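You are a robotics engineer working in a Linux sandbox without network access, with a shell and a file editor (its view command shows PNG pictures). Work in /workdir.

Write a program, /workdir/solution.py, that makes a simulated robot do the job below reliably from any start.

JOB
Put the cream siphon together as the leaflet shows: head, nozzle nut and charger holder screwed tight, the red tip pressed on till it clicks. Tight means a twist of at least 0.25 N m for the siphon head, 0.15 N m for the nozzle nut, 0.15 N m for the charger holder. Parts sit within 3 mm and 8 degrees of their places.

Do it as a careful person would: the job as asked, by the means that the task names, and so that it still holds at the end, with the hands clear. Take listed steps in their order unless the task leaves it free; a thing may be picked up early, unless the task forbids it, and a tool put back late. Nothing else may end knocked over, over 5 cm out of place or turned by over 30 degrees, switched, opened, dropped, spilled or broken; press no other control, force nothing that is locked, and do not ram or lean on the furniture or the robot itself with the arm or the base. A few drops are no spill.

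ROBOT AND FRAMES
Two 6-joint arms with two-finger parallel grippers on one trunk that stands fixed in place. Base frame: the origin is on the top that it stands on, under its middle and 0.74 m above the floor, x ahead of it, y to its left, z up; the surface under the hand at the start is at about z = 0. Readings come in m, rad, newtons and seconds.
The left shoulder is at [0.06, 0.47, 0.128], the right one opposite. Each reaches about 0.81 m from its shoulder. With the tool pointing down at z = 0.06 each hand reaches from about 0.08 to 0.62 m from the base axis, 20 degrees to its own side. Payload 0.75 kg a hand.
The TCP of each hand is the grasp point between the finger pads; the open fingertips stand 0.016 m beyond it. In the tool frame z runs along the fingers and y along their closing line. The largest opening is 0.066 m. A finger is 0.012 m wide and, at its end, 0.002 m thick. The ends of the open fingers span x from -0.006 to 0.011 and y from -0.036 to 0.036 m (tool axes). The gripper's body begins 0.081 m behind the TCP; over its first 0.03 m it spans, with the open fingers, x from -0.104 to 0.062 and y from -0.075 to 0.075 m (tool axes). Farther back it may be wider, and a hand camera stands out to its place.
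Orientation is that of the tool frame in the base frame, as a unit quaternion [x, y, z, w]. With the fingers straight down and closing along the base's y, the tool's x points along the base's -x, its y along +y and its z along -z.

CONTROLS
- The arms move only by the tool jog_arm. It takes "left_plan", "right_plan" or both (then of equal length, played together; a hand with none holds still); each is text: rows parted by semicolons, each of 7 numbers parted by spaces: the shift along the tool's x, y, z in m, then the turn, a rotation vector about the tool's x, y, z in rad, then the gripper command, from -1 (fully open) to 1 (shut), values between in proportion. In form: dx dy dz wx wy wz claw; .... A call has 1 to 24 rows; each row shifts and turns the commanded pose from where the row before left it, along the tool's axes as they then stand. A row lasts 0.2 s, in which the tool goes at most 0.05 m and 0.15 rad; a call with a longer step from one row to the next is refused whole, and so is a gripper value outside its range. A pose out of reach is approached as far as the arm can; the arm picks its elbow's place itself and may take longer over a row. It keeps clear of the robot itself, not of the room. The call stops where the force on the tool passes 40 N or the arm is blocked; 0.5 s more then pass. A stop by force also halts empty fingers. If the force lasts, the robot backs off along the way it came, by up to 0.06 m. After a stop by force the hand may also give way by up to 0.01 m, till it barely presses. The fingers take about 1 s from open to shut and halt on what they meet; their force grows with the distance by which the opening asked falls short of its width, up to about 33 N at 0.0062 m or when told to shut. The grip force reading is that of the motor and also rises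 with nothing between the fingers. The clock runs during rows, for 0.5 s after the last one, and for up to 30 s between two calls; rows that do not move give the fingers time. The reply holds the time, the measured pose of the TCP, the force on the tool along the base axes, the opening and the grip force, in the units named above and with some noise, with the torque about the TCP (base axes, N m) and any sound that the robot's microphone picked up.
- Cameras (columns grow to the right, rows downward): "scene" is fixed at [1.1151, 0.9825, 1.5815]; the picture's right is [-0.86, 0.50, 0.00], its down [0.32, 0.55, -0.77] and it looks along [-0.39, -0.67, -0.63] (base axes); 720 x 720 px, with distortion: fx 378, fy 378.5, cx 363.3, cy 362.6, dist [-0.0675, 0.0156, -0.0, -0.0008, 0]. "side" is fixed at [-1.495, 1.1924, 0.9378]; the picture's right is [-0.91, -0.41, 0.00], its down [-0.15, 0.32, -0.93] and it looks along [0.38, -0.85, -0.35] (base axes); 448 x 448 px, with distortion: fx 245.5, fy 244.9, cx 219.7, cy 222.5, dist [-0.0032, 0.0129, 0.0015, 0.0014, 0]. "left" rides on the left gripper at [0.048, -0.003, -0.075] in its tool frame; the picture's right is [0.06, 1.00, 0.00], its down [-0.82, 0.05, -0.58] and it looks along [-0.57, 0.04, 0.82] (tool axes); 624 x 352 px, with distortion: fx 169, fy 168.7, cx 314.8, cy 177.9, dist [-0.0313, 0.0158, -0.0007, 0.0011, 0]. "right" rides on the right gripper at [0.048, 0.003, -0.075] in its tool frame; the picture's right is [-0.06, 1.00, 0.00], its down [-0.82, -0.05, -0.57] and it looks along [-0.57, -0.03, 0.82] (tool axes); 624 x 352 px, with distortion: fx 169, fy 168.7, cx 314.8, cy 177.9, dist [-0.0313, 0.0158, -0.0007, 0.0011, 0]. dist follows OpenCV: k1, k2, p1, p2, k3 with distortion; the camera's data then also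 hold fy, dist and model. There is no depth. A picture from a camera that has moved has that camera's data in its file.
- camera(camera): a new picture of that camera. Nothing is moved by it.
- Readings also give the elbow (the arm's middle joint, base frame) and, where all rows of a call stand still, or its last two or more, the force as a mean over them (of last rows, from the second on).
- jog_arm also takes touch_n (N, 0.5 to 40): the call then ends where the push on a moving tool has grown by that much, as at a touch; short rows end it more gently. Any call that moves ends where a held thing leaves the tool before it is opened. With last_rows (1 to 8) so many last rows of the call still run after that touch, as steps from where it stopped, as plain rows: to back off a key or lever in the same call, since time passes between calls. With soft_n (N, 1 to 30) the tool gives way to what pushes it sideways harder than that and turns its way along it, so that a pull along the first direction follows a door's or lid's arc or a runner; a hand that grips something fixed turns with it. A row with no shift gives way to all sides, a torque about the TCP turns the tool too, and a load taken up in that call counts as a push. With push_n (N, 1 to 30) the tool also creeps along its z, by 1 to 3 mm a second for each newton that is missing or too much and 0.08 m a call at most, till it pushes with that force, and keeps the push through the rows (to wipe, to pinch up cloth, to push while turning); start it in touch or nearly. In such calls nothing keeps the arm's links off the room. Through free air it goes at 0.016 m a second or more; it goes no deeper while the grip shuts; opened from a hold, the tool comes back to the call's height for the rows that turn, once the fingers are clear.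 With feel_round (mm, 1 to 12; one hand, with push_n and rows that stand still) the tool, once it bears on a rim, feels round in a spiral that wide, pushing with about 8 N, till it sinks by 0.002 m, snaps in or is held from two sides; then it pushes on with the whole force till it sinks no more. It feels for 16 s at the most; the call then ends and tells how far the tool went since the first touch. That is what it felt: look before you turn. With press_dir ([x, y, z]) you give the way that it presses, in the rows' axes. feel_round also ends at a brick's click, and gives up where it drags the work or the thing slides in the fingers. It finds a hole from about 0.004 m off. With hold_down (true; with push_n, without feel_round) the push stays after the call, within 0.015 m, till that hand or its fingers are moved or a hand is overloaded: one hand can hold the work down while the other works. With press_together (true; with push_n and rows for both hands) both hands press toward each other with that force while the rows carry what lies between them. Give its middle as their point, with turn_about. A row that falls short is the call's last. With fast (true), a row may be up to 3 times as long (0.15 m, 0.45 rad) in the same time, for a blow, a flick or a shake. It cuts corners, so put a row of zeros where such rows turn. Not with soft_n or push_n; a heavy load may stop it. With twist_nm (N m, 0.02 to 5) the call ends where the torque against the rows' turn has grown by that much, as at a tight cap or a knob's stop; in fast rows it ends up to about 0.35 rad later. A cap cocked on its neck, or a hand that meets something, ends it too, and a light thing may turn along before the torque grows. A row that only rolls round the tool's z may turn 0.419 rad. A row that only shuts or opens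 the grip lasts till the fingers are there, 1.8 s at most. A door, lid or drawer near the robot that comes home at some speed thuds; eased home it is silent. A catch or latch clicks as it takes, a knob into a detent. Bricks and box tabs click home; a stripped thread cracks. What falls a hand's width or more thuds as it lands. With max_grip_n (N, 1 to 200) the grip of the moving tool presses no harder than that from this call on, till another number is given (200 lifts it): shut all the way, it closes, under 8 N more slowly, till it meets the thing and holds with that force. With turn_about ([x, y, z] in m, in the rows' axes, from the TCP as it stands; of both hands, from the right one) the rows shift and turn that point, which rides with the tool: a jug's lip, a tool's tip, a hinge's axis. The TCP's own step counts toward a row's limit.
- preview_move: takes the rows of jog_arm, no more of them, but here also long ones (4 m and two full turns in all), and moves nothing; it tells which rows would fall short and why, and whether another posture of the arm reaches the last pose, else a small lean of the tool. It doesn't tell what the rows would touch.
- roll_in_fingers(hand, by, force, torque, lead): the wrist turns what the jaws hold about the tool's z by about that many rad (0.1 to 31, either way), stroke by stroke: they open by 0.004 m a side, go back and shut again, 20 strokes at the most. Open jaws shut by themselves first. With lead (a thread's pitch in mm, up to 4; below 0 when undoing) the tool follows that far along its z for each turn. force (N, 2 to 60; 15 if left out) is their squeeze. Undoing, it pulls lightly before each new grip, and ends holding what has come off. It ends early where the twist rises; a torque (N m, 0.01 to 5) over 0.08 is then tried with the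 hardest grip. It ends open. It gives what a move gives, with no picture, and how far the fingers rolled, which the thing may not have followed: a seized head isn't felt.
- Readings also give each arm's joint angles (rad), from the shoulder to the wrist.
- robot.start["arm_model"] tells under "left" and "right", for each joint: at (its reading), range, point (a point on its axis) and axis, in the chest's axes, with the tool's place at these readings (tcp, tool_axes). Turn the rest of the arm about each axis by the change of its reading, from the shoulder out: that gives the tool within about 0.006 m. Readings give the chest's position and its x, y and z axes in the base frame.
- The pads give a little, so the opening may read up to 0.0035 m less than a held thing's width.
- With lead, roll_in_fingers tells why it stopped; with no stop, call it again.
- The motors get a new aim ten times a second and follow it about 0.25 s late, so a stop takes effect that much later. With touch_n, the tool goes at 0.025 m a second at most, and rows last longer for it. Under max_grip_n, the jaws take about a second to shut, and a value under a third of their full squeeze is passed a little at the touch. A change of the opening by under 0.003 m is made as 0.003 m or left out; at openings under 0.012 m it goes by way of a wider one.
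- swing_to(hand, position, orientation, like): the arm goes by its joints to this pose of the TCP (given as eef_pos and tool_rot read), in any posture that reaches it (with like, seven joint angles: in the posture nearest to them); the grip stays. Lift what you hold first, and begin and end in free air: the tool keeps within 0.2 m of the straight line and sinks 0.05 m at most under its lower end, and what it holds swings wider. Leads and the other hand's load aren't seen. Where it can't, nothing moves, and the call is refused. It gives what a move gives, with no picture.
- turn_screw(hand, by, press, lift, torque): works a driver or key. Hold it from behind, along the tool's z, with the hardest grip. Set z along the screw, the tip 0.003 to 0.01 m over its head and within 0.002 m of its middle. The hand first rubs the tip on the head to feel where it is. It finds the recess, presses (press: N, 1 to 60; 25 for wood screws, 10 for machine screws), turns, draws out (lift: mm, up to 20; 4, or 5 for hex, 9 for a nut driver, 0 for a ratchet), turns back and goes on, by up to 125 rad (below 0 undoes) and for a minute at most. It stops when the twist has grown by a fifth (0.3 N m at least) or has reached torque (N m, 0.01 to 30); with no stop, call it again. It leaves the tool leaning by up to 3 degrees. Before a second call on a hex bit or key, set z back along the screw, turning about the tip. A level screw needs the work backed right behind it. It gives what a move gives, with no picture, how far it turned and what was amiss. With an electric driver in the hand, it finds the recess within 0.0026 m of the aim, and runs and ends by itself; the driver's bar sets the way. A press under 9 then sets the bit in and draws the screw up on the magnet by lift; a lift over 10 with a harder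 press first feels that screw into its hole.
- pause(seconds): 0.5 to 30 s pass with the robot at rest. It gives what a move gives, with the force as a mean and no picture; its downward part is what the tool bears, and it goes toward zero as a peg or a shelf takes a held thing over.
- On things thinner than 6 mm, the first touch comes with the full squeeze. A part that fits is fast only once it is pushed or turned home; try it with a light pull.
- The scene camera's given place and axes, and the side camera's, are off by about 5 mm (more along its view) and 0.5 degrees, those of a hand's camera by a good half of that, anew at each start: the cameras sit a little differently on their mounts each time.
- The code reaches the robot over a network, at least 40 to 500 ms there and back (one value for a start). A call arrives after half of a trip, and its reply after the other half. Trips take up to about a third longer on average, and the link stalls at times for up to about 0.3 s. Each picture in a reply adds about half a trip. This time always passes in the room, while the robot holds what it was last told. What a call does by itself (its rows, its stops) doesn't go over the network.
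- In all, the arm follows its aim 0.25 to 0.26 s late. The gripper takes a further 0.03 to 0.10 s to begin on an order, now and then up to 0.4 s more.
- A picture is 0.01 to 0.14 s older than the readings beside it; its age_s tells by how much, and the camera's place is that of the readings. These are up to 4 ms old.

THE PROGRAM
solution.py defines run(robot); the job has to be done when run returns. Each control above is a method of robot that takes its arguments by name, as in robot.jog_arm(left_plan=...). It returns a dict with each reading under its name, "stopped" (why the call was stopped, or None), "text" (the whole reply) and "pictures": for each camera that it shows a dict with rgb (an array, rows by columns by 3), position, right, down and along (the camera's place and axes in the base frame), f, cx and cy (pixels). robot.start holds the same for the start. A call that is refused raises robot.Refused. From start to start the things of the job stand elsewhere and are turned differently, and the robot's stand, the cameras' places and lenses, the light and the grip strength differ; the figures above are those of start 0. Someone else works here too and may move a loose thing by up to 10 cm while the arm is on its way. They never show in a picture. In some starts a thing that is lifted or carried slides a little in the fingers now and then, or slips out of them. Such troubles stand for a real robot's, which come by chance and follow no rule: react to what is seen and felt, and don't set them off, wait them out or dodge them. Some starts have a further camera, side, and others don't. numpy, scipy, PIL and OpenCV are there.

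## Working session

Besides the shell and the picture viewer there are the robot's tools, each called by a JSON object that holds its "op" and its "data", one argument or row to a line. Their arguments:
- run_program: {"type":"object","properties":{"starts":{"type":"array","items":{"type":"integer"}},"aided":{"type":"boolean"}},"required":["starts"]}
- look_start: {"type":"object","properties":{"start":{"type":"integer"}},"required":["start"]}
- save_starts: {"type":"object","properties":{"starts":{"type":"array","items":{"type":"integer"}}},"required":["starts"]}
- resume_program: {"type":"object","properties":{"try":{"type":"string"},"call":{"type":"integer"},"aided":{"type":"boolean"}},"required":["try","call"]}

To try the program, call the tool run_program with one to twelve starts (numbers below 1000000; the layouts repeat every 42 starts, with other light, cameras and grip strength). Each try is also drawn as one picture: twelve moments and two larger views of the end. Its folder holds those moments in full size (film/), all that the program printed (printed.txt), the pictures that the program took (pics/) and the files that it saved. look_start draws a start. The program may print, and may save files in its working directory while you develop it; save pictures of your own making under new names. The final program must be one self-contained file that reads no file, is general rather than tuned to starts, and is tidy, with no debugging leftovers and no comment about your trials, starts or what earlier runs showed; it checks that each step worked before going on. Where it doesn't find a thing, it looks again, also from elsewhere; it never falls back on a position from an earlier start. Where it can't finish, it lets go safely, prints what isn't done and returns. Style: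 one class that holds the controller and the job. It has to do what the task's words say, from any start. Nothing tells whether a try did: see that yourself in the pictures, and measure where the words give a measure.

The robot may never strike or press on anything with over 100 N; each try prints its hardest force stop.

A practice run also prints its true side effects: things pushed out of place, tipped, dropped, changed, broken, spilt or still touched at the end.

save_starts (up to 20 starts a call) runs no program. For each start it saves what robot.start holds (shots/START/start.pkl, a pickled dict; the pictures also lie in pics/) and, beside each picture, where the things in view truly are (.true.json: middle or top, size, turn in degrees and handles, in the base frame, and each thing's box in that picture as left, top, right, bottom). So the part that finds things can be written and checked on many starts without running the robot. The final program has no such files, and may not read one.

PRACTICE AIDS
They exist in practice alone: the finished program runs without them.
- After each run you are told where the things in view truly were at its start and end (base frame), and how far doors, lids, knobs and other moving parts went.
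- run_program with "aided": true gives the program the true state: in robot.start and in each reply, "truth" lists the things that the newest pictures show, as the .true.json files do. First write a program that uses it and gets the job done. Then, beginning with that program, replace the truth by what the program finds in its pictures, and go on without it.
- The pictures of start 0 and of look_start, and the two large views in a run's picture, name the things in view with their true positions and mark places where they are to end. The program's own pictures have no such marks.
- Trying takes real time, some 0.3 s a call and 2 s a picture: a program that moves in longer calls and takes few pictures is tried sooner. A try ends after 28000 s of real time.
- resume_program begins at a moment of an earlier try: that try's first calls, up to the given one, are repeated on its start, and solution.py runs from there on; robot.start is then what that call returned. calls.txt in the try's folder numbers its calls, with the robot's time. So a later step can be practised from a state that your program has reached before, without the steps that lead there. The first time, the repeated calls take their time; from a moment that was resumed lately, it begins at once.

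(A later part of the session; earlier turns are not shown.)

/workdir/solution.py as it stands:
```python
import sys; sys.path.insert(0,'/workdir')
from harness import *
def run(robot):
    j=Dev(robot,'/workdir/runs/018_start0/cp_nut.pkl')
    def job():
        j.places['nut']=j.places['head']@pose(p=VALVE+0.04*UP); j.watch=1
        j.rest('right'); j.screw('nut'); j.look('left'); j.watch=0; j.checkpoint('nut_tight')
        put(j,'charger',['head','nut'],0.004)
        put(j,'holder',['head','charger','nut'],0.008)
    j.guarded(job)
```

```bash
cd /workdir; cat runs/019_start0/log.txt | grep -v settle | cut -c1-330 | head -150
```

```text
[470 880s cpu1] hold 0.8322 2 [ 1.17  0.53  1.95  0.06 -0.9   0.05]
[473 887s cpu1]    truth ('nut', [0.327, 0.133, 0.195], -20.0, 0, [0.178, 0.212])
[473 887s cpu1] refit built 0.6007 [3.5262 4.3606 0.9037]
[475 889s cpu1]    truth ('nut', [0.327, 0.133, 0.195], -20.0, 0, [0.178, 0.212])
[475 889s cpu1] refit built 0.6383 [0.6402 0.5587 1.168 ]
[478 895s cpu1] holds 0.0588
[481 901s cpu1]    truth ('nut', [0.327, 0.133, 0.195], -20.0, 0, [0.178, 0.212])
[481 901s cpu1] refit built 0.5408 [-2.274   2.5097 -1.9957]
[483 903s cpu1]    truth ('nut', [0.327, 0.133, 0.195], -20.0, 0, [0.178, 0.212])
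[483 903s cpu1] refit built 0.5226 [ 0.0784 -0.0695  1.7459]
[492 920s cpu1] stroke 0.022 -2.581 2.541 [-0.22, -0.1, 0.03] [-0.04, 0.02, -0.06]
[495 924s cpu1]    truth ('nut', [0.328, 0.133, 0.194], 48.0, 0, [0.177, 0.211])
[495 924s cpu1] refit built 0.53 [ 0.5014 -0.2733  0.2608]
[499 935s cpu1] stroke 0.0213 -2.588 2.539 [0.17, 0.02, 0.07] [-0.05, -0.04, -0.05]
[502 940s cpu1]    truth ('nut', [0.327, 0.133, 0.193], 125.0, 0, [0.176, 0.21])
[502 940s cpu1] refit built 0.5478 [0.2807 0.676  0.1293]
[509 954s cpu1] stroke 0.022 -2.58 2.536 [0.1, -0.02, 0.01] [-0.07, 0.01, -0.08]
[512 959s cpu1]    truth ('nut', [0.327, 0.133, 0.193], -165.0, 0, [0.176, 0.21])
[512 959s cpu1] refit built 0.5502 [-0.0623 -0.3873  0.303 ]
[518 971s cpu1] STOPPED jog_arm stopped in row 18 (left hand): the torque grew by the amount asked; the commanded pose is now the measured one
[518 971s cpu1] stroke 0.0217 -2.573 1.396 [-0.21, -0.19, -0.06] [0.1, -0.03, 0.07]
[520 974s cpu1]    tighten 1.41 0.026 0.13 -0.06
[521 975s cpu1]    tighten 1.449 0.027 0.11 -0.11
[522 976s cpu1]    tighten 1.487 0.029 0.14 -0.09
[523 978s cpu1]    tighten 1.529 0.027 0.16 -0.1
[524 979s cpu1]    tighten 1.566 0.03 0.12 -0.1
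[525 980s cpu1]    tighten 1.607 0.029 0.16 -0.11
[526 981s cpu1]    tighten 1.648 0.028 0.17 -0.13
[527 983s cpu1]    tighten 1.686 0.03 0.19 -0.11
[528 984s cpu1]    tighten 1.724 0.032 0.16 -0.13
[529 985s cpu1]    tighten 1.765 0.031 0.2 -0.12
[530 987s cpu1]    tighten 1.805 0.031 0.17 -0.15
[531 988s cpu1]    tighten 1.843 0.033 0.2 -0.15
[532 989s cpu1]    tighten 1.881 0.035 0.26 -0.23
[533 990s cpu1]    tighten 1.92 0.036 0.29 -0.24
[534 992s cpu1]    tighten 1.965 0.031 0.24 -0.18
[535 993s cpu1]    tighten 1.998 0.038 0.24 -0.22
[536 994s cpu1]    tighten 2.039 0.037 0.27 -0.29
[537 996s cpu1]    tighten 2.079 0.037 0.29 -0.22
[538 997s cpu1]    tighten 2.121 0.035 0.29 -0.2
[539 998s cpu1]    tighten 2.157 0.039 0.26 -0.24
[540 999s cpu1]    tighten 2.201 0.035 0.28 -0.24
[541 1001s cpu1]    tighten 2.238 0.038 0.26 -0.25
[542 1002s cpu1]    tighten 2.278 0.038 0.29 -0.28
[543 1003s cpu1]    tighten 2.316 0.04 0.28 -0.28
[544 1004s cpu1]    tighten 2.356 0.04 0.31 -0.3
[545 1006s cpu1]    tighten 2.396 0.04 0.3 -0.27
[546 1007s cpu1]    tighten 2.436 0.04 0.32 -0.27
[547 1008s cpu1]    tighten 2.473 0.043 0.34 -0.3
[548 1010s cpu1]    tighten 2.513 0.043 0.38 -0.29
[553 1018s cpu1]    truth ('nut', [0.326, 0.132, 0.192], -84.0, 0, [0.175, 0.209])
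[553 1018s cpu1] CHECKPOINT nut_tight 553
[563 1044s cpu2]    match charger [ 0.3655 -0.2099  0.    ] [(0.76, 1.0), (0.25, -0.2), (0.21, 0.2)]
[563 1044s cpu2] CHECKPOINT charger_seen 563
[563 1044s cpu2] grasp charger right cost 1.641 tilt 0.9 [ 1.15  0.42  1.72 -0.77  1.46  2.3 ]
[567 1055s cpu2] refit charger 0.8248 [ 0.4475  0.1253 -0.3367]
[570 1059s cpu2] refit charger 0.8621 [-0.2291  0.1409  0.5263]
[575 1067s cpu2] width 0.0168
[577 1069s cpu2] CHECKPOINT charger_up 577
[577 1069s cpu2] bring 0.7578 [ 1.24  0.48  1.01 -0.2   0.75  0.4 ]
[583 1084s cpu2] eye [0.0241 0.0907 0.0631]
[585 1084s cpu3] sight 0.7329 [-1.8383 -1.762   0.3738] 0.6061 [-1.1441 -1.087  -1.5159]
[585 1084s cpu3] offset [-1.0004 -4.1586 31.552 ]
[587 1090s cpu3] lowered 10 True [ 1.696   0.4948 10.7347]
[589 1090s cpu3] sight 0.7163 [0.7054 0.8919 0.172 ] 0.6236 [-0.3622 -0.2467  0.5698]
[589 1090s cpu3] offset [ 1.1804 -1.3147 10.3853]
[598 1103s cpu3] lowered 3 False [ 0.1994 -0.3188  3.2099]
[600 1103s cpu3] sight 0.7479 [ 0.2883  0.238  -0.2058] 0.6005 [ 0.2368  0.1977 -0.4523]
[600 1103s cpu3] offset [-0.1358  0.6924  3.647 ]
[608 1114s cpu3] lowered 2 False [ 1.0971 -0.4558  3.3553]
[608 1114s cpu3] CHECKPOINT charger_over 608
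[609 1115s cpu3]    sink [0.2083 1.273  4.2065] 4.277 [1.1, 0.6, 1.7]
[610 1116s cpu3]    sink [-1.0686 -0.2799 -1.3808] 0 [-1.6, -8.0, -1.5]
[611 1118s cpu3]    sink [ 0.3222 -0.5877 -7.7398] 0 [3.1, 10.3, 2.1]
[612 1119s cpu3]    sink [ -0.2285   0.4476 -10.1705] 0 [4.5, 11.4, 3.7]
[613 1120s cpu3]    sink [ -0.2707   0.1914 -10.217 ] 2.93 [3.2, 10.6, 4.3]
[614 1121s cpu3]    sink [  0.0041   0.5832 -10.3611] 5.714 [-1.7, -1.2, 8.2]
[615 1122s cpu3] sunk 0.01036
[617 1122s cpu3] CHECKPOINT charger_in 617
[621 1127s cpu3] [('bottle', [0.312, 0.139, 0.08], 125.0, 0, [0.01, 0.15]), ('gasket', [0.312, 0.139, 0.148], -5.0, 0, [0.142, 0.153]), ('head', [0.321, 0.135, 0.161], 154.0, 0, [0.138, 0.184]), ('piston', [0.327, 0.133, 0.181], -176.0, 0, [0.168, 0.194]), ('nut', [0.326, 0.132, 0.192], -82.0, 0, [0.175, 0.209]), ('charger', [0.
[621 1127s cpu3] CHECKPOINT charger 621
[629 1153s cpu3]    match holder [ 0.3466 -0.0923  0.    ] [(0.36, 0.0), (0.32, 0.0), (0.27, 0.0), (0.36, 0.0)]
[636 1171s cpu4]    match holder [ 0.3453 -0.0918  0.    ] [(0.86, 0.0), (0.72, -0.0), (0.44, -0.1), (0.86, 0.0)]
[636 1171s cpu4] found holder 0.8587 [ 0.3468 -0.092   0.0232] [-0.9912 -0.1311  0.0164]
[641 1188s cpu5]    match holder [ 0.3468 -0.092   0.    ] [(0.69, 0.0), (0.64, 0.0), (0.28, 0.0), (0.69, 0.0)]
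[641 1188s cpu5] CHECKPOINT holder_seen 641
[641 1188s cpu5] grasp holder right cost 1.534 tilt 1.75 [ 0.85  0.55  1.3   0.19  1.43 -2.38]
[644 1194s cpu5] refit holder 0.8558 [-0.3277 -0.1143  0.2998]
[651 1203s cpu5] refit holder 0.864 [ 0.1322 -0.301   0.2945]
[655 1210s cpu5] width 0.0262
[657 1212s cpu5] CHECKPOINT holder_up 657
[657 1212s cpu5] bring 0.9882 [ 1.14  0.39  1.51 -0.22 -0.53  0.34]
[662 1227s cpu5] eye [-0.0825  0.0641  0.055 ]
[664 1227s cpu5] sight 0.7602 [-0.8005 -1.5311 -0.4617] 0.7007 [ 0.4443 -1.0215 -1.4951]
[664 1227s cpu5] offset [ 1.407  -1.1311 34.0848]
[665 1231s cpu5] lowered 10 True [-0.1577  0.5762 11.3814]
[667 1231s cpu5] sight 0.669 [ 0.0466 -0.1643  0.1102] 0.7201 [-1.1901  1.9109  0.2841]
[667 1231s cpu5] offset [ 0.5902  0.4137 10.8025]
[672 1238s cpu5] lowered 3 True [0.3246 0.1732 1.7145]
[674 1238s cpu5] sight 0.6793 [-0.0206  0.1399  0.0456] 0.6774 [-0.302   0.0778  0.4052]
[674 1238s cpu5] offset [-0.0886  0.3417  1.1543]
[674 1238s cpu5] lowered 2 True [-0.0886  0.3417  1.1543]
[674 1238s cpu5] CHECKPOINT holder_over 674
[675 1241s cpu5]    sink [0.0302 0.1205 0.5145] 2.04 [0.3, 1.5, 2.1]
[676 1242s cpu5]    sink [ 0.1836  0.4608 -2.1609] 1.027 [1.2, 1.5, 3.3]
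[677 1243s cpu5]    sink [-0.1054 -0.2597 -5.1526] 0 [1.5, 2.0, 2.6]
[678 1244s cpu5]    sink [-0.0029  0.2497 -8.7357] 0 [2.2, 1.6, 3.8]
[679 1245s cpu5]    sink [ -0.0035  -0.4765 -11.6018] 0 [0.8, 1.6, 2.0]
[680 1246s cpu5]    sink [  0.1654  -0.0411 -14.6034] 0 [1.1, 0.9, 2.4]
[681 1247s cpu5]    sink [  0.4616   0.8564 -17.5683] 0 [1.3, 1.7, 3.0]
[682 1248s cpu5]    sink [  0.2807  -0.2721 -20.451 ] 0 [1.1, 1.9, 1.8]
[683 1249s cpu5]    sink [  0.0849  -0.266  -24.159 ] 0 [1.5, 1.4, 3.7]
[684 1251s cpu5]    sink [ -0.543    0.1662 -25.2146] 1.416 [1.4, 1.1, 3.5]
[685 1252s cpu5]    sink [ -0.4157   0.3129 -26.1143] 3.067 [1.7, 2.0, 4.3]
[686 1253s cpu5]    sink [  0.229   -0.4905 -28.3066] 2.779 [1.6, 0.8, 3.5]
[687 1254s cpu5]    sink [  0.6762  -0.2921 -29.0512] 4.662 [-0.2, -1.1, 5.5]
[688 1255s cpu5] sunk 0.02905
[690 1255s cpu5] CHECKPOINT holder_in 690
[695 1261s cpu5] [('bottle', [0.312, 0.139, 0.08], 125.0, 0, [0.01, 0.15]), ('gasket', [0.312, 0.139, 0.148], -5.0, 0, [0.142, 0.153]), ('head', [0.321, 0.135, 0.161], 154.0, 0, [0.138, 0.184]), ('piston', [0.327, 0.133, 0.181], -176.0, 0, [0.168, 0.194]), ('nut', [0.326, 0.132, 0.192], -82.0, 0, [0.175, 0.209]), ('charger', [0.
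[695 1261s cpu5] CHECKPOINT holder 695
[695 1261s cpu5] END wall 695
```

```bash
cd /workdir && ls && wc -l src/*.py harness.py solution.py && cat build.sh && cat src/a_head.py
```

```text
__pycache__
ba.py
build.sh
cal
design.py
dev.py
fake.py
fit.py
geo.py
harness.py
ov.py
pics
plot.py
poses0.pkl
runs
sfm.py
shots
show.py
siphon.py
solution.py
src
start0
t1.py
t10.py
t11.py
t12.py
t13.py
t14.py
t15.py
t16.py
t17.py
t18.py
t19.py
t2.py
t20.py
t21.py
t3.py
t4.py
t5.py
t6.py
t7.py
t8.py
t9.py
tools.py
v
  220 src/a_head.py
  316 src/b_parts.py
  137 src/c_fit.py
  120 src/c_seek.py
  355 src/d_motion.py
  157 src/e_see.py
  191 src/f_hands.py
  102 src/g_screw.py
    6 src/z_end.py
  128 harness.py
   10 solution.py
 1742 total
#!/bin/bash
cd /workdir; cat src/[a-z]_*.py > siphon.py; python -c "import siphon"
"""Puts the cream siphon together with two arms, guided by the two hand cameras.

The arms first calibrate themselves from pictures of the room. Each part is then found by fitting its
outline to several pictures, taken up, lined up over its seat while the other hand's camera watches from
the side, set in, and screwed or pressed home while the other hand holds the bottle.
"""
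from functools import cache
from itertools import combinations
from types import SimpleNamespace as Record

import cv2
import numpy as np
from scipy import ndimage
from scipy.sparse import coo_matrix, csgraph
from scipy.spatial import ConvexHull, cKDTree
from scipy.spatial.transform import Rotation

MM = 0.001
UP = np.array([0.0, 0.0, 1.0])

# ---------------------------------------------------------------- geometry


def unit(v):
    v = np.asarray(v, float)
    return v / np.maximum(np.linalg.norm(v, axis=-1, keepdims=True), 1e-12)


def length(v):
    return np.linalg.norm(v, axis=-1)


def turn(axis, angle):
    """Rotation about a coordinate axis, for one angle or an array of them."""
    angle = np.asarray(angle, float)
    i, j = (axis + 1) % 3, (axis + 2) % 3
    R = np.zeros(angle.shape + (3, 3))
    R[..., axis, axis] = 1
    R[..., i, i] = R[..., j, j] = np.cos(angle)
    R[..., j, i] = np.sin(angle)
    R[..., i, j] = -np.sin(angle)
    return R


def rotation(v):
    return Rotation.from_rotvec(v).as_matrix()


def rotvec(R):
    return Rotation.from_matrix(R).as_rotvec()


def pose(R=np.eye(3), p=(0.0, 0.0, 0.0)):
    R, p = np.asarray(R, float), np.asarray(p, float)
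    M = np.zeros(np.broadcast_shapes(R.shape[:-2], p.shape[:-1]) + (4, 4))
    M[..., :3, :3], M[..., :3, 3], M[..., 3, 3] = R, p, 1
    return M


def invert(M):
    R = np.swapaxes(M[..., :3, :3], -1, -2)
    return pose(R, -(R @ M[..., :3, 3:])[..., 0])


def apply(M, points):
    return np.asarray(points) @ np.swapaxes(M[..., :3, :3], -1, -2) + (M[..., None, :3, 3] if M.ndim > 2 else M[:3, 3])


def shifted(M, by):
    return pose(M[..., :3, :3], M[..., :3, 3] + by)


def frame(z, x=(1.0, 0.013, 0.007)):
    """Axes with the given z, and with x as near to the given one as can be."""
    z = unit(z)
    y = unit(np.cross(z, x))
    return np.stack([np.cross(y, z), y, np.broadcast_to(z, y.shape)], -1)


def pointing(heading, tilt=0.0, lean=0.0):
    """Tool axes: fingers down, then tilted toward the heading that the hand's camera faces."""
    return turn(2, heading) @ turn(1, -np.asarray(tilt)) @ turn(0, lean) @ np.diag([-1.0, 1.0, -1.0])


def between(A, B, shares):
    swing = rotvec(B[:3, :3] @ A[:3, :3].T)
    return pose(rotation(np.outer(shares, swing)) @ A[:3, :3], A[:3, 3] + np.outer(shares, B[:3, 3] - A[:3, 3]))


def skew(v):
    return np.cross(np.eye(3), v[..., None, :])


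# ---------------------------------------------------------------- the arms

SIDE = {"left": 1.0, "right": -1.0}
OTHER = {"left": "right", "right": "left"}
SHOULDER = np.array([0.06, 0.47, 0.128])
UPPER_ARM = np.array([0.05955, 0.0, 0.3])
FOREARM, HAND = 0.3, 0.1997
LOWEST = np.array([-3.054, -1.815, 0.035, -3.054, -1.832, -3.054])
HIGHEST = np.array([3.054, 1.221, 3.106, 3.054, 2.199, 3.054])
PLAY = np.array([0.0015, 0.016, 0.006, 0.001, 0.001, 0.001])  # half of each joint's dead band from friction
TRAVEL = np.array([1.5, 1.5, 1.2, 0.7, 0.8, 0.5])  # what a radian of each joint counts in a path's length
WIDEST, FINGERTIP = 0.066, 0.016
PAD = np.array([0.003, 0.0, 0.006])  # middle of the finger pads, tool frame

# Balls that cover the hand (x, y, z, radius in mm); those of a finger count y from its inner face.
FINGER_BALLS = MM * np.array([
    (0, 1.5, 13, 3), (6.5, 1.5, 13, 3), (0, 2.5, 6, 3.5), (7, 2.5, 6, 3.5), (1, 4.5, -3, 4.5), (8, 4.5, -3, 4.5),
    (1, 6.5, -13, 6), (11, 6.5, -13, 6), (2, 9, -26, 8), (13, 9, -26, 8), (4, 15, -44, 13), (18, 15, -44, 13),
    (5, 19, -62, 16), (18, 19, -62, 16)])
BODY_BALLS = MM * np.array(
    [(x, y, -100, 24) for x in (-15, 15) for y in (-58, -29, 0, 29, 58)]
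    + [(47, 0, -86, 19), (-52, 0, -115, 28), (-84, 0, -114, 26), (-70, 0, -135, 26), (-7, 0, -148, 46), (0, 0, -200, 45)])
# A finger as two convex pieces, by cross sections: z, least x, greatest x, inner y, outer y in mm.
FINGER_PIECES = ([(16, -2.5, 9, 0, 2), (-37, -7, 21, 1.3, 21)],
                 [(-35, -7, 20, 1.3, 20), (-44, -8, 30, 1.5, 32), (-60, -9, 33, 2, 35), (-85, -12, 14, 2.5, 45)])
BODY_PIECES = ([(-75, -35, 35, -78, 78), (-130, -35, 35, -78, 78)], [(-95, -106, -30, -25, 25), (-150, -90, -30, -25, 25)],
               [(-130, -45, 35, -40, 40), (-240, -45, 45, -45, 45)])


def chain(side, q):
    """Tool pose, joint axes and a point on each axis, for one set of joint angles or many."""
    q = np.moveaxis(np.asarray(q, float), -1, 0)
    upper = turn(2, -side * q[0]) @ turn(1, q[1])
    fore = upper @ turn(1, q[2] - np.pi / 2)
    bent = fore @ turn(0, -side * q[3]) @ turn(1, q[4])
    R = bent @ turn(0, -side * q[5]) @ turn(1, np.pi / 2)
    zero = np.zeros(upper.shape[:-1])
    shoulder = zero + SHOULDER * (1, side, 1)
    elbow = shoulder + upper @ UPPER_ARM
    wrist = elbow + FOREARM * fore[..., 0]
    axes = np.stack([zero - side * UP, upper[..., 1], upper[..., 1], -side * fore[..., 0], bent[..., 1], -side * bent[..., 0]], -2)
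    return pose(R, wrist + HAND * R[..., 2]), axes, np.stack([shoulder, shoulder, elbow, wrist, wrist, wrist], -2)


def jacobian(side, q, point=(0.0, 0.0, 0.0)):
    tool, axes, pivots = chain(side, q)
    return np.vstack([np.cross(axes, apply(tool, point) - pivots).T, axes.T])


def postures(side, tool):
    """Both wrist postures for each tool pose; NaN where it is out of reach."""
    span = tool[..., :3, 3] - HAND * tool[..., :3, 2] - SHOULDER * (1, side, 1)
    heading, out, far, upper = np.arctan2(span[..., 1], span[..., 0]), length(span[..., :2]), length(span), length(UPPER_ARM)
    with np.errstate(invalid="ignore"):
        lean = np.arctan2(out, span[..., 2]) - np.arccos((upper ** 2 + far ** 2 - FOREARM ** 2) / (2 * upper * far))
    pitch = -np.arctan2(span[..., 2] - upper * np.cos(lean), out - upper * np.sin(lean))
    lift = lean - np.arctan2(UPPER_ARM[0], UPPER_ARM[2])
    A = turn(1, -pitch) @ turn(2, -heading) @ tool[..., :3, :3] @ turn(1, -np.pi / 2)
    return np.stack([np.stack([-side * heading, lift, pitch - lift + np.pi / 2,
                               -side * np.arctan2(s * A[..., 1, 0], -s * A[..., 2, 0]), s * np.arccos(A[..., 0, 0].clip(-1, 1)),
                               -side * np.arctan2(s * A[..., 0, 1], s * A[..., 0, 2])], -1) for s in (1, -1)], -2)


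def nearest(options, q):
    """Of two wrist postures the one nearer to q, with its rolls counted on from those of q."""
    options = q + (options - q + np.pi) % (2 * np.pi) - np.pi
    return options[np.argmin(np.abs(options - q).sum(-1))]


def weight_torque(side, q):
    """About the torque that each joint bears from the arm's weight."""
    tool, axes, pivots = chain(side, q)
    shoulder, elbow, wrist = (pivots[..., i:i + 1, :] for i in (0, 2, 3))
    links = (((shoulder + elbow) / 2, 8.0, 1), ((elbow + wrist) / 2, 7.0, 2),
             (wrist + 0.09 * tool[..., None, :3, 2] - 0.02 * tool[..., None, :3, 0], 9.0, 5))
    return sum(weight * (np.cross(middle - pivots, -UP) * axes).sum(-1) * (np.arange(6) <= last) for middle, weight, last in links)


# An arm's errors: joint offsets, joint sag per N m, shift and tilt of its foot, shift and turn of its camera.
ERROR_SPREAD = np.array([0.035] * 6 + [1e-6, 0.002, 0.003, 0.005, 0.005, 0.005]
                        + [0.002, 0.002, 0.002, 0.003, 0.003, 1e-6] + [0.003] * 3 + [0.005] * 3)


def foot_pose(side, errors):
    R, foot = rotation(errors[15:18]), SHOULDER * (1, side, 0)
    return pose(R, foot - R @ foot + errors[12:15])


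def true_angles(side, errors, q):
    return q + errors[:6] + errors[6:12] * weight_torque(side, q)


def true_tool(side, errors, q):
    return foot_pose(side, errors) @ chain(side, true_angles(side, errors, q))[0]


def true_mount(errors, mount):
    return pose(rotation(errors[21:24]), errors[18:21]) @ mount


def hand_balls(opening):
    fingers = FINGER_BALLS + (0, opening / 2, 0, 0)
    return np.vstack([fingers, fingers * (1, -1, 1, 1), BODY_BALLS])


def hull(sections, side=1, offset=0.0):
    corners = [(x * MM, side * (y * MM + offset), z * MM) for z, x0, x1, y0, y1 in sections for x in (x0, x1) for y in (y0, y1)]
    return np.unique(ConvexHull(corners).equations.round(7), axis=0)


def hand_hulls(opening, body):
    fingers = [hull(piece, side, opening / 2) for piece in FINGER_PIECES for side in (1, -1)]
    return fingers + [hull(piece) for piece in BODY_PIECES if body]


def behind_hulls(hulls, eye, points, margin):
    """Which points are hidden from the eye by convex pieces; the pieces count wider by a margin per metre of distance."""
    hidden = np.zeros(len(points), bool)
    rays = points - eye
    for planes in hulls:
        start = planes[:, :3] @ eye + planes[:, 3]
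        rate = rays @ planes[:, :3].T - margin * length(rays)[:, None]
        at = -start / np.where(np.abs(rate) < 1e-12, 1e-12, rate)
        hidden |= np.where(rate < 0, at, 0).max(1).clip(0) < np.where(rate >= 0, at, 1).min(1).clip(max=1)
    return hidden
```

```bash
cd /workdir && cat src/b_parts.py
```

```text
# ---------------------------------------------------------------- the parts

SAMPLE = 0.6 * MM  # spacing of outline points
DEPTH_CELL, RIM = 0.25 * MM, 120  # the map of a solid's cross section: its cells, and how many of them lie round it


def solid(profile, place=np.eye(4)):
    """A solid of revolution. The profile is a closed outline: radius, height (mm) and how plainly that corner shows."""
    table = np.array(profile, float)
    corners, creases = table[:, :2] * MM, table[:, 2]
    steps = np.roll(corners, -1, 0) - corners
    normals = unit(steps[:, ::-1] * (1, -1))
    rings, walls = [], []
    for corner, step, before, after, crease in zip(corners, steps, np.roll(normals, 1, 0), normals, creases):
        convex = before[0] * after[1] - before[1] * after[0] > 0
        if corner[0] > 0 and (convex or crease):
            angles = np.linspace(0, 2 * np.pi, int(2 * np.pi * corner[0] / SAMPLE), endpoint=False)
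            rings.append(np.column_stack([np.tile([*corner, *before, *after, crease, convex], (len(angles), 1)), angles]))
        if after[0] > 0.05:
            count = max(1, round(length(step) / SAMPLE))
            walls.append(np.column_stack([corner + np.outer((np.arange(count) + 0.5) / count, step), np.tile(after, (count, 1))]))
    radius, low, high = corners[:, 0].max(), corners[:, 1].min(), corners[:, 1].max()
    middle = int(radius / DEPTH_CELL) + RIM
    filled = np.zeros((int((high - low) / DEPTH_CELL) + 2 * RIM, 2 * middle + 1), np.uint8)
    for side in (1, -1):
        cv2.fillPoly(filled, [np.round(16 * ((corners * (side, 1) - (0, low)) / DEPTH_CELL + (middle, RIM))).astype(np.int32)], 1, shift=4)
    depth = (cv2.distanceTransform(filled, cv2.DIST_L2, 5) - cv2.distanceTransform(1 - filled, cv2.DIST_L2, 5))[:, middle:] * DEPTH_CELL
    return Record(place=place, rings=np.vstack(rings), walls=np.vstack(walls), depth=depth, radius=radius, low=low, high=high)


def depth_in(body, points):
    """How deep the points (in the solid's frame) lie in it; negative outside."""
    spots = np.stack([(points[..., 2] - body.low) / DEPTH_CELL + RIM, length(points[..., :2]) / DEPTH_CELL], -1)
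    cells = (spots + 0.5).clip(0, np.array(body.depth.shape) - 1).astype(int)
    return body.depth[cells[..., 0], cells[..., 1]] - DEPTH_CELL * (length(spots - cells) - 1).clip(0) * 0.85


def rod(start, end, radius):
    start, end = np.array(start, float), np.array(end, float)
    size = length(end - start)
    return solid([(0, 0, 0), (radius, 0, 0), (radius, size, 0), (0, size, 0)], pose(frame(end - start, (0, 1, 0)), start * MM))


def outline(body, eye, stride):
    """Contours and creases of a solid as seen from the eye: points, tangents, outward normals, weights, contour flags."""
    away, bearing = np.hypot(eye[0], eye[1]), np.arctan2(eye[1], eye[0])
    r, z, r0, z0, r1, z1, crease, convex, angle = body.rings[::stride].T
    across, above = away * np.cos(angle - bearing) - r, eye[2] - z
    front0, front1 = r0 * across + z0 * above > 0, r1 * across + z1 * above > 0
    contour = (front0 != front1) & (convex > 0)
    keep = contour | (front0 & front1 & (crease > 0))
    rings = np.column_stack([r, z, r0 + r1, z0 + z1, angle, np.where(contour, 1, crease), contour])[keep]
    walls = body.walls[stride // 2::stride]
    cosine = (walls[:, 0] - walls[:, 3] * (eye[2] - walls[:, 1]) / walls[:, 2]) / max(away, 1e-9)
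    walls, cosine = walls[np.abs(cosine) < 1], cosine[np.abs(cosine) < 1]
    walls = [np.column_stack([walls, bearing + side * np.arccos(cosine), np.ones((len(walls), 2))]) for side in (1, -1)]
    r, z, out, rise, angle, weight, contour = np.vstack([rings, *walls]).T
    radial = np.column_stack([np.cos(angle), np.sin(angle), 0 * angle])
    normals = unit(radial * out[:, None] + UP * rise[:, None])
    tangents = np.cross(UP, radial)
    tangents[len(rings):] = np.cross(normals, tangents)[len(rings):]
    return radial * r[:, None] + UP * z[:, None], tangents, normals, weight, contour > 0


def behind_solid(body, eye, points):
    """Which points the solid hides from the eye, all in the solid's frame."""
    rays = eye - points
    far = length(rays)
    rays = rays / far[:, None]
    flat = np.maximum((rays[:, :2] ** 2).sum(1), 1e-9)
    middle = -(points[:, :2] * rays[:, :2]).sum(1) / flat
    half = np.sqrt(np.maximum(middle ** 2 - ((points[:, :2] ** 2).sum(1) - body.radius ** 2) / flat, 0))
    ends = (np.array([[body.low], [body.high]]) - points[:, 2]) / np.where(np.abs(rays[:, 2]) < 1e-9, 1e-9, rays[:, 2])
    first = np.maximum(np.maximum(middle - half, ends.min(0)), 0)
    last = np.minimum(np.minimum(middle + half, ends.max(0)), far)
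    hidden = last - first > 0.7 * MM
    along = first[hidden, None] + (last - first)[hidden, None] * np.linspace(0.1, 0.98, 26) ** 1.5
    inside = points[hidden, None] + rays[hidden, None] * along[..., None]
    hidden[hidden] = (depth_in(body, inside) > 0.55 * MM).any(1)
    return hidden


VALVE = np.array([16.0, 0.0, 0.0]) * MM  # the two bosses, in the head's frame
INLET = np.array([-15.6, 0.0, 0.0]) * MM
# Each part's z runs from the end that goes on first to the end that stays on top.
SHAPES = {
    "bottle": [solid([(0, 0, 0), (30, 0, 1), (30, 9, 1), (29.9, 107, 0), (28.5, 115, 0), (24.2, 123, 0), (24, 140, 1),
                      (21.4, 140, 1), (21.4, 100, 0), (0, 100, 0)])],
    "gasket": [solid([(15.8, 0, 1), (20.3, 0, 1), (20.3, 8.3, 0), (23.3, 8.3, 1), (23.3, 11, 1), (15.8, 11, 1)])],
    "head": [solid([(0, 15, 0), (25, 15, 0), (25, 0, 1), (29.9, 0, 1), (29.9, 15, 0.3), (29.9, 22, 0), (26.9, 28.3, 1), (0, 28.3, 0)]),
             solid([(4.3, 26, 0), (7.1, 26, 0), (7.1, 28.3, 0.3), (7.1, 46, 1), (4.3, 46, 1)], pose(p=VALVE)),
             solid([(4.8, 26, 0), (9.2, 26, 0), (9.2, 28.3, 0.3), (9.2, 42.3, 1), (4.8, 42.3, 1)], pose(p=INLET)),
             rod((23, 0, 34), (36, 0, 35), 3), rod((35, 0, 35), (47, 0, 11), 3)],
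    "piston": [solid([(0, 0, 0), (3.5, 0, 1), (3.5, 17.5, 0), (5.9, 17.5, 1), (5.9, 26, 0.5), (0, 26, 0)])],
    "nut": [solid([(7.5, 0, 1), (10.7, 0, 0.3), (11.5, 0.8, 0), (11.5, 17.5, 0.4), (10.8, 21.4, 0.7), (4.7, 21.4, 0.3), (4.7, 33, 0.7),
                   (3.3, 33, 1), (3.3, 18, 0), (7.5, 18, 0)])],
    "charger": [solid([(0, 0, 0), (4.2, 0, 1), (4.2, 11, 0.3), (6.9, 14.8, 0), (8.8, 20, 0), (8.8, 56, 0), (7.7, 60.3, 0),
                       (4.5, 64, 0.3), (0, 64, 0)])],
    "holder": [solid([(10, 0, 0.6), (12.6, 0, 0.15), (13.3, 0.7, 0), (13.3, 65.5, 0), (10.5, 72, 0.1), (0, 72, 0), (0, 69, 0), (10, 69, 0)])],
    "tip": [solid([(4.7, 0, 1), (7.7, 0, 0.7), (7.7, 16, 0), (9.1, 25.7, 0), (7.9, 32.8, 0), (5.5, 37.6, 0.5), (4.5, 37.6, 1)])],
    "nest": [solid([(4.5, 0, 0), (16, 0, 0.5), (16, 14, 0.7), (4.5, 14, 1)])],
}
SHAPES["other nest"] = SHAPES["nest"]
SHAPES["sweep"] = [rod((0, 0, 128), (0, 0, 230), 55), rod((0, 0, 230), (0, 0, 400), 115)]  # what the screwing hand needs over the bottle
HEIGHT = {name: solids[0].high for name, solids in SHAPES.items()}
RADIUS = {name: solids[0].radius for name, solids in SHAPES.items()}


def taken(height, depth, width, force, tilt, level, aside=0.0):
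    return Record(height=height * MM, depth=depth * MM, width=width * MM, force=force, tilt=tilt, level=level, aside=aside * MM)


# Where the pads meet each part's axis and how far that is from the fingertips, its width there (mm), the squeeze (N),
# how far the hand may tilt when the part stands (rad), and how much a tilt counts against the grasp.
GRIPS = {"bottle": taken(133, 7, 48, 200, 0.9, 0.3), "gasket": taken(9.6, 3.6, 8, 8, 0.6, 1.0, 19.3), "head": taken(13, 8, 59.8, 200, 0.7, 0.5),
         "piston": taken(22, 3.5, 11.8, 15, 0.9, 0.0), "nut": taken(12, 8, 23, 20, 0.9, 0.0), "charger": taken(44, 7, 17.6, 20, 0.9, 0.0),
         "holder": taken(48, 9, 27, 20, 0.9, 0.0), "tip": taken(10, 5.5, 15.4, 12, 0.9, 0.0)}
# The part that each part goes on, the middle of the mouth there, and how far it goes down from the mouth by itself.
SEATS = {"gasket": ("bottle", 0.14 * UP, 0.004), "head": ("bottle", 0.1427 * UP, 0.012), "piston": ("head", VALVE + 0.046 * UP, 0.016),
         "nut": ("head", VALVE + 0.056 * UP, 0.014), "charger": ("head", INLET + 0.0423 * UP, 0.011),
         "holder": ("head", INLET + 0.095 * UP, 0.055), "tip": ("nut", 0.033 * UP, 0.008)}
# For each thread: where the pads meet the part and how far that is from the fingertips, how far the hand rises to turn back,
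# the pitch (m), and the twist that counts as tight (N m).
THREADS = {"head": Record(height=0.015, depth=0.008, lift=0.04, pitch=0.002, tight=0.25),
           "nut": Record(height=0.014, depth=0.004, lift=0.0, pitch=0.001, tight=0.15),
           "holder": Record(height=0.06, depth=0.008, lift=0.0, pitch=0.0015, tight=0.15)}


def centred(place, grip):
    """The place of a part in the tool's frame once the pads have squared it up between them."""
    middle, axis = apply(place, grip.height * UP), unit(place[:3, 2] * (1, 0, 1))
    middle[1] = np.sign(middle[1]) * grip.aside
    return pose(frame(axis, place[:3, 0]), middle - grip.height * axis)


def distance_to(name, place, points):
    """About how far the points are from a part."""
    return -np.max([depth_in(body, apply(invert(place @ body.place), points)) for body in SHAPES[name]], 0)


def part_balls(name):
    radius, height = RADIUS[name], HEIGHT[name]
    size = min(radius, height / 2)
    ring = [(0, 0)] if size > 0.9 * radius else [(np.cos(a), np.sin(a)) for a in np.arange(10) * np.pi / 5]
    levels = np.linspace(size, height - size, int(np.ceil((height - 2 * size) / size)) + 1)
    balls = [((radius - size) * x, (radius - size) * y, z, 1.15 * size) for x, y in ring for z in levels]
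    extras = [(*apply(body.place, (0, 0, z)), 1.4 * body.radius) for body in SHAPES[name][1:] for z in (body.low, body.high)]
    return np.array(balls + extras)


def middle_of(name, place):
    return apply(place, (0, 0, HEIGHT[name] / 2))


def within(name, place, points, margin):
    """Which points lie in the cylinder round a part, made larger by the margin."""
    local = apply(invert(place), points)
    return (length(local[..., :2]) < RADIUS[name] + margin) & (np.abs(local[..., 2] - HEIGHT[name] / 2) < HEIGHT[name] / 2 + margin)


def end_over_end(name, place):
    return place @ pose(turn(0, np.pi), HEIGHT[name] * UP)


# ---------------------------------------------------------------- pictures


def picture_pose(picture):
    u, _, v = np.linalg.svd(np.column_stack([picture["right"], picture["down"], picture["along"]]))
    return pose(u @ v, picture["position"])


def lens_of(picture):
    return Record(focal=np.array([picture["f"], picture.get("fy", picture["f"])]), centre=np.array([picture["cx"], picture["cy"]]),
                  warp=np.array(picture.get("dist", [0.0] * 5), float), size=np.array(picture["rgb"].shape[1::-1]))


def project(lens, camera, points):
    local = (points - camera[:3, 3]) @ camera[:3, :3]
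    flat = local[..., :2] / np.maximum(local[..., 2:], 1e-4)
    r2 = np.minimum((flat ** 2).sum(-1, keepdims=True), 9)
    k1, k2, p1, p2 = lens.warp[:4]
    warped = flat * (1 + k1 * r2 + k2 * r2 ** 2 + 2 * (flat @ (p2, p1))[..., None]) + r2 * (p2, p1)
    return warped * lens.focal + lens.centre


def rays_of(lens, pixels):
    matrix = np.array([[lens.focal[0], 0, lens.centre[0]], [0, lens.focal[1], lens.centre[1]], [0, 0, 1]])
    flat = cv2.undistortPointsIter(np.asarray(pixels, float).reshape(-1, 1, 2), matrix, lens.warp, None, None, (3, 40, 1e-9))
    return unit(np.column_stack([flat[:, 0], np.ones(len(flat))]))


def sample(image, pixels):
    grid = np.float32(pixels).reshape(-1, pixels.shape[-2], 2)
    values = cv2.remap(image, grid, None, cv2.INTER_LINEAR, borderMode=cv2.BORDER_REPLICATE)
    return values.reshape(pixels.shape[:-1] + image.shape[2:])


def in_sight(view, points, margin=2.0):
    """Which points lie in the picture, and not behind a hand (margin in pixels)."""
    pixels = project(view.lens, view.camera, points)
    seen = (pixels > 2).all(-1) & (pixels < view.lens.size - 3).all(-1)
    for to_tool, hulls in view.hands:
        seen[seen] = ~behind_hulls(hulls, apply(to_tool, view.camera[:3, 3]), apply(to_tool, points[seen]), margin / view.lens.focal[0])
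    return seen


def features(view):
    """Features off the robot's hands: their rays in the camera's frame, and their descriptions.

    They are sought in a stereographic redrawing of the picture, in which shapes stay the same all over the wide view."""
    scale, half = 2.6 * view.lens.focal[0], np.array([285, 200])

    def rays_at(spots):
        flat = (spots - half) / scale
        square = (flat ** 2).sum(-1, keepdims=True)
        return np.concatenate([2 * flat, 1 - square], -1) / (1 + square)

    grid = np.dstack(np.meshgrid(np.arange(2 * half[0]), np.arange(2 * half[1])))
    drawn = sample(view.smooth.mean(2), project(view.lens, np.eye(4), rays_at(grid)))
    points, marks = cv2.SIFT_create(contrastThreshold=0.01, enable_precise_upscale=True).detectAndCompute(np.uint8(drawn), None)
    spots, sizes = np.array([point.pt for point in points]), np.array([point.size for point in points])
    rays = rays_at(spots)
    pixels = project(view.lens, np.eye(4), rays)
    keep = in_sight(view, apply(view.camera, 2 * rays), margin=6) & (sizes < 14) & (np.minimum(pixels, view.lens.size - pixels).min(1) > 6)
    return Record(rays=rays[keep], marks=np.sqrt(marks / marks.sum(1, keepdims=True))[keep], sizes=sizes[keep],
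                  spots=np.unique(spots[keep], axis=0, return_index=True, return_inverse=True)[1:])


def matches(first, second, cameras, gate):
    """Pairs of features that look alike and whose rays meet within the gate (rad), with how unlike they are."""
    rays0, rays1 = first.rays @ cameras[0][:3, :3].T, second.rays @ cameras[1][:3, :3].T
    base = unit(cameras[1][:3, 3] - cameras[0][:3, 3])
    fits = np.abs(np.float32(unit(np.cross(base, rays0))) @ np.float32(rays1.T)) < gate
    fits &= np.arccos(rays1 @ base) > np.arccos(rays0 @ base)[:, None] - gate
    alike = (first.marks @ second.marks.T) * fits
    best = alike.argmax(1)
    runner_up, winner = np.sqrt(2 - 2 * np.partition(alike, -2, 1)[:, -2:].clip(max=1)).T
    i = np.flatnonzero((alike.argmax(0)[best] == np.arange(len(best))) & (winner < 0.8 * runner_up) & (winner < 0.42))
    if gate > 0.05 and len(i) >= 10:
        flat0, flat1 = (rays[:, :2] / rays[:, 2:] for rays in (first.rays[i], second.rays[best[i]]))
        agree = cv2.findEssentialMat(flat0, flat1, np.eye(3), cv2.RANSAC, 0.99, 0.006, 300)[1]
        i = i[:0] if agree is None else i[agree.ravel() > 0]
    i = i if len(i) >= (10 if gate > 0.05 else 5) else i[:0]
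    return [(unlike, *pair) for unlike, *pair in zip(winner[i], *(f.spots[0][f.spots[1].ravel()][k] for f, k in ((first, i), (second, best[i]))))]


def tracks(found, cameras, gate):
    """Features followed through several pictures: for each sighting its picture, its track and its ray."""
    links = sorted((unlike, (a, i), (b, j)) for a, b in combinations(range(len(found)), 2)
                   for unlike, i, j in matches(found[a], found[b], (cameras[a], cameras[b]), gate))
    track_of = {}
    for _, *ends in links:
        one, two = (track_of.setdefault(end, {end[0]: end[1]}) for end in ends)
        if not one.keys() & two.keys():
            both = {**one, **two}
            eyes = cameras[list(both), :3, 3]
            rays = np.array([cameras[a, :3, :3] @ found[a].rays[i] for a, i in both.items()])
            if len(both) == 2 or gate > 0.05 or length(unit(meeting_point(eyes, rays) - eyes) - rays).max() < gate:
                track_of.update(dict.fromkeys(both.items(), both))
    chosen = {id(track): track for track in track_of.values() if len(track) >= 3}.values()
    sightings = np.array([(a, number, *found[a].rays[i]) for number, track in enumerate(chosen) for a, i in track.items()])
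    return sightings[:, 0].astype(int), sightings[:, 1].astype(int), sightings[:, 2:]


def meeting_point(eyes, rays):
    across = np.eye(3) - rays[:, :, None] * rays[:, None]
    return np.linalg.solve(across.sum(0) + 1e-7 * np.eye(3), (across @ eyes[..., None]).sum(0)[:, 0] + 1e-6 * rays[0])


def summed(index, values, count):
    total = np.zeros((count,) + values.shape[1:])
    np.add.at(total, index, values)
    return total


def adjust_bundle(cameras_of, errors, spread, picture, track, rays, focal, widths):
    """The errors with which all sightings agree; also the tracked points, their scatter (m) and the misses (pixels)."""
    cameras = cameras_of(errors)
    n, m = len(cameras), track.max() + 1
    seen = (cameras[picture, :3, :3] @ rays[..., None])[..., 0]
    eyes, across = cameras[picture, :3, 3], np.eye(3) - seen[:, :, None] * seen[:, None]
    points = np.linalg.solve(summed(track, across, m) + 1e-6 * np.eye(3), summed(track, across @ eyes[..., None], m))[..., 0]
    ahead = summed(track, ((points[track] - eyes) * seen).sum(1), m) / np.bincount(track)
    unlikely = ((ahead < 0.05) | (ahead > 6))[track]
    points[track[unlikely]] = (eyes + 2 * seen)[unlikely]
    for width in widths:
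        cameras = cameras_of(errors)
        moved = np.array([cameras_of(errors + 1e-6 * e) for e in np.eye(len(errors))])
        spin = moved[..., :3, :3] @ np.swapaxes(cameras[:, :3, :3], 1, 2)
        by_error = np.concatenate([moved[..., :3, 3] - cameras[:, :3, 3], spin[..., [2, 0, 1], [1, 2, 0]]], -1).reshape(len(errors), -1).T / 1e-6
        seen = (cameras[picture, :3, :3] @ rays[..., None])[..., 0]
        span = points[track] - cameras[picture, :3, 3]
        far, toward = length(span), unit(span)
        miss = (toward - seen) * focal
        trust = (1 / (1 + (length(miss) / width) ** 2) / 0.3 ** 2)[:, None, None]
        by_point = (np.eye(3) - toward[:, :, None] * toward[:, None]) * (focal / far)[:, None, None]
        by_camera = np.concatenate([-by_point, skew(seen) * focal], 2)
        point_t, camera_t = trust * np.swapaxes(by_point, 1, 2), trust * np.swapaxes(by_camera, 1, 2)
        ranges = summed(track, far, m) / np.bincount(track)
        scatter = np.linalg.inv(summed(track, point_t @ by_point, m) + np.eye(3) / (0.3 * ranges[:, None, None]) ** 2)
        point_pull = summed(track, point_t @ miss[..., None], m)
        shared = np.zeros((m, n, 6, 3))
        shared[track, picture] = camera_t @ by_point
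        shared = shared.reshape(m, 6 * n, 3)
        reduced = -np.tensordot(shared @ scatter, shared, ((0, 2), (0, 2)))
        for i, block in enumerate(summed(picture, camera_t @ by_camera, n)):
            reduced[6 * i:6 * i + 6, 6 * i:6 * i + 6] += block
        pull = summed(picture, camera_t @ miss[..., None], n).ravel() - (shared @ (scatter @ point_pull)).sum(0).ravel()
        change = -np.linalg.solve(by_error.T @ reduced @ by_error + np.diag(spread ** -2), by_error.T @ pull + errors / spread ** 2)
        moves = -(scatter @ (point_pull + ((by_error @ change) @ shared)[..., None]))[..., 0]
        errors = errors + change
        points = points + moves * np.minimum(1, 0.4 * ranges / (length(moves) + 1e-9))[:, None]
    return errors, points, np.sqrt(np.trace(scatter, axis1=1, axis2=2)), length(miss)
```

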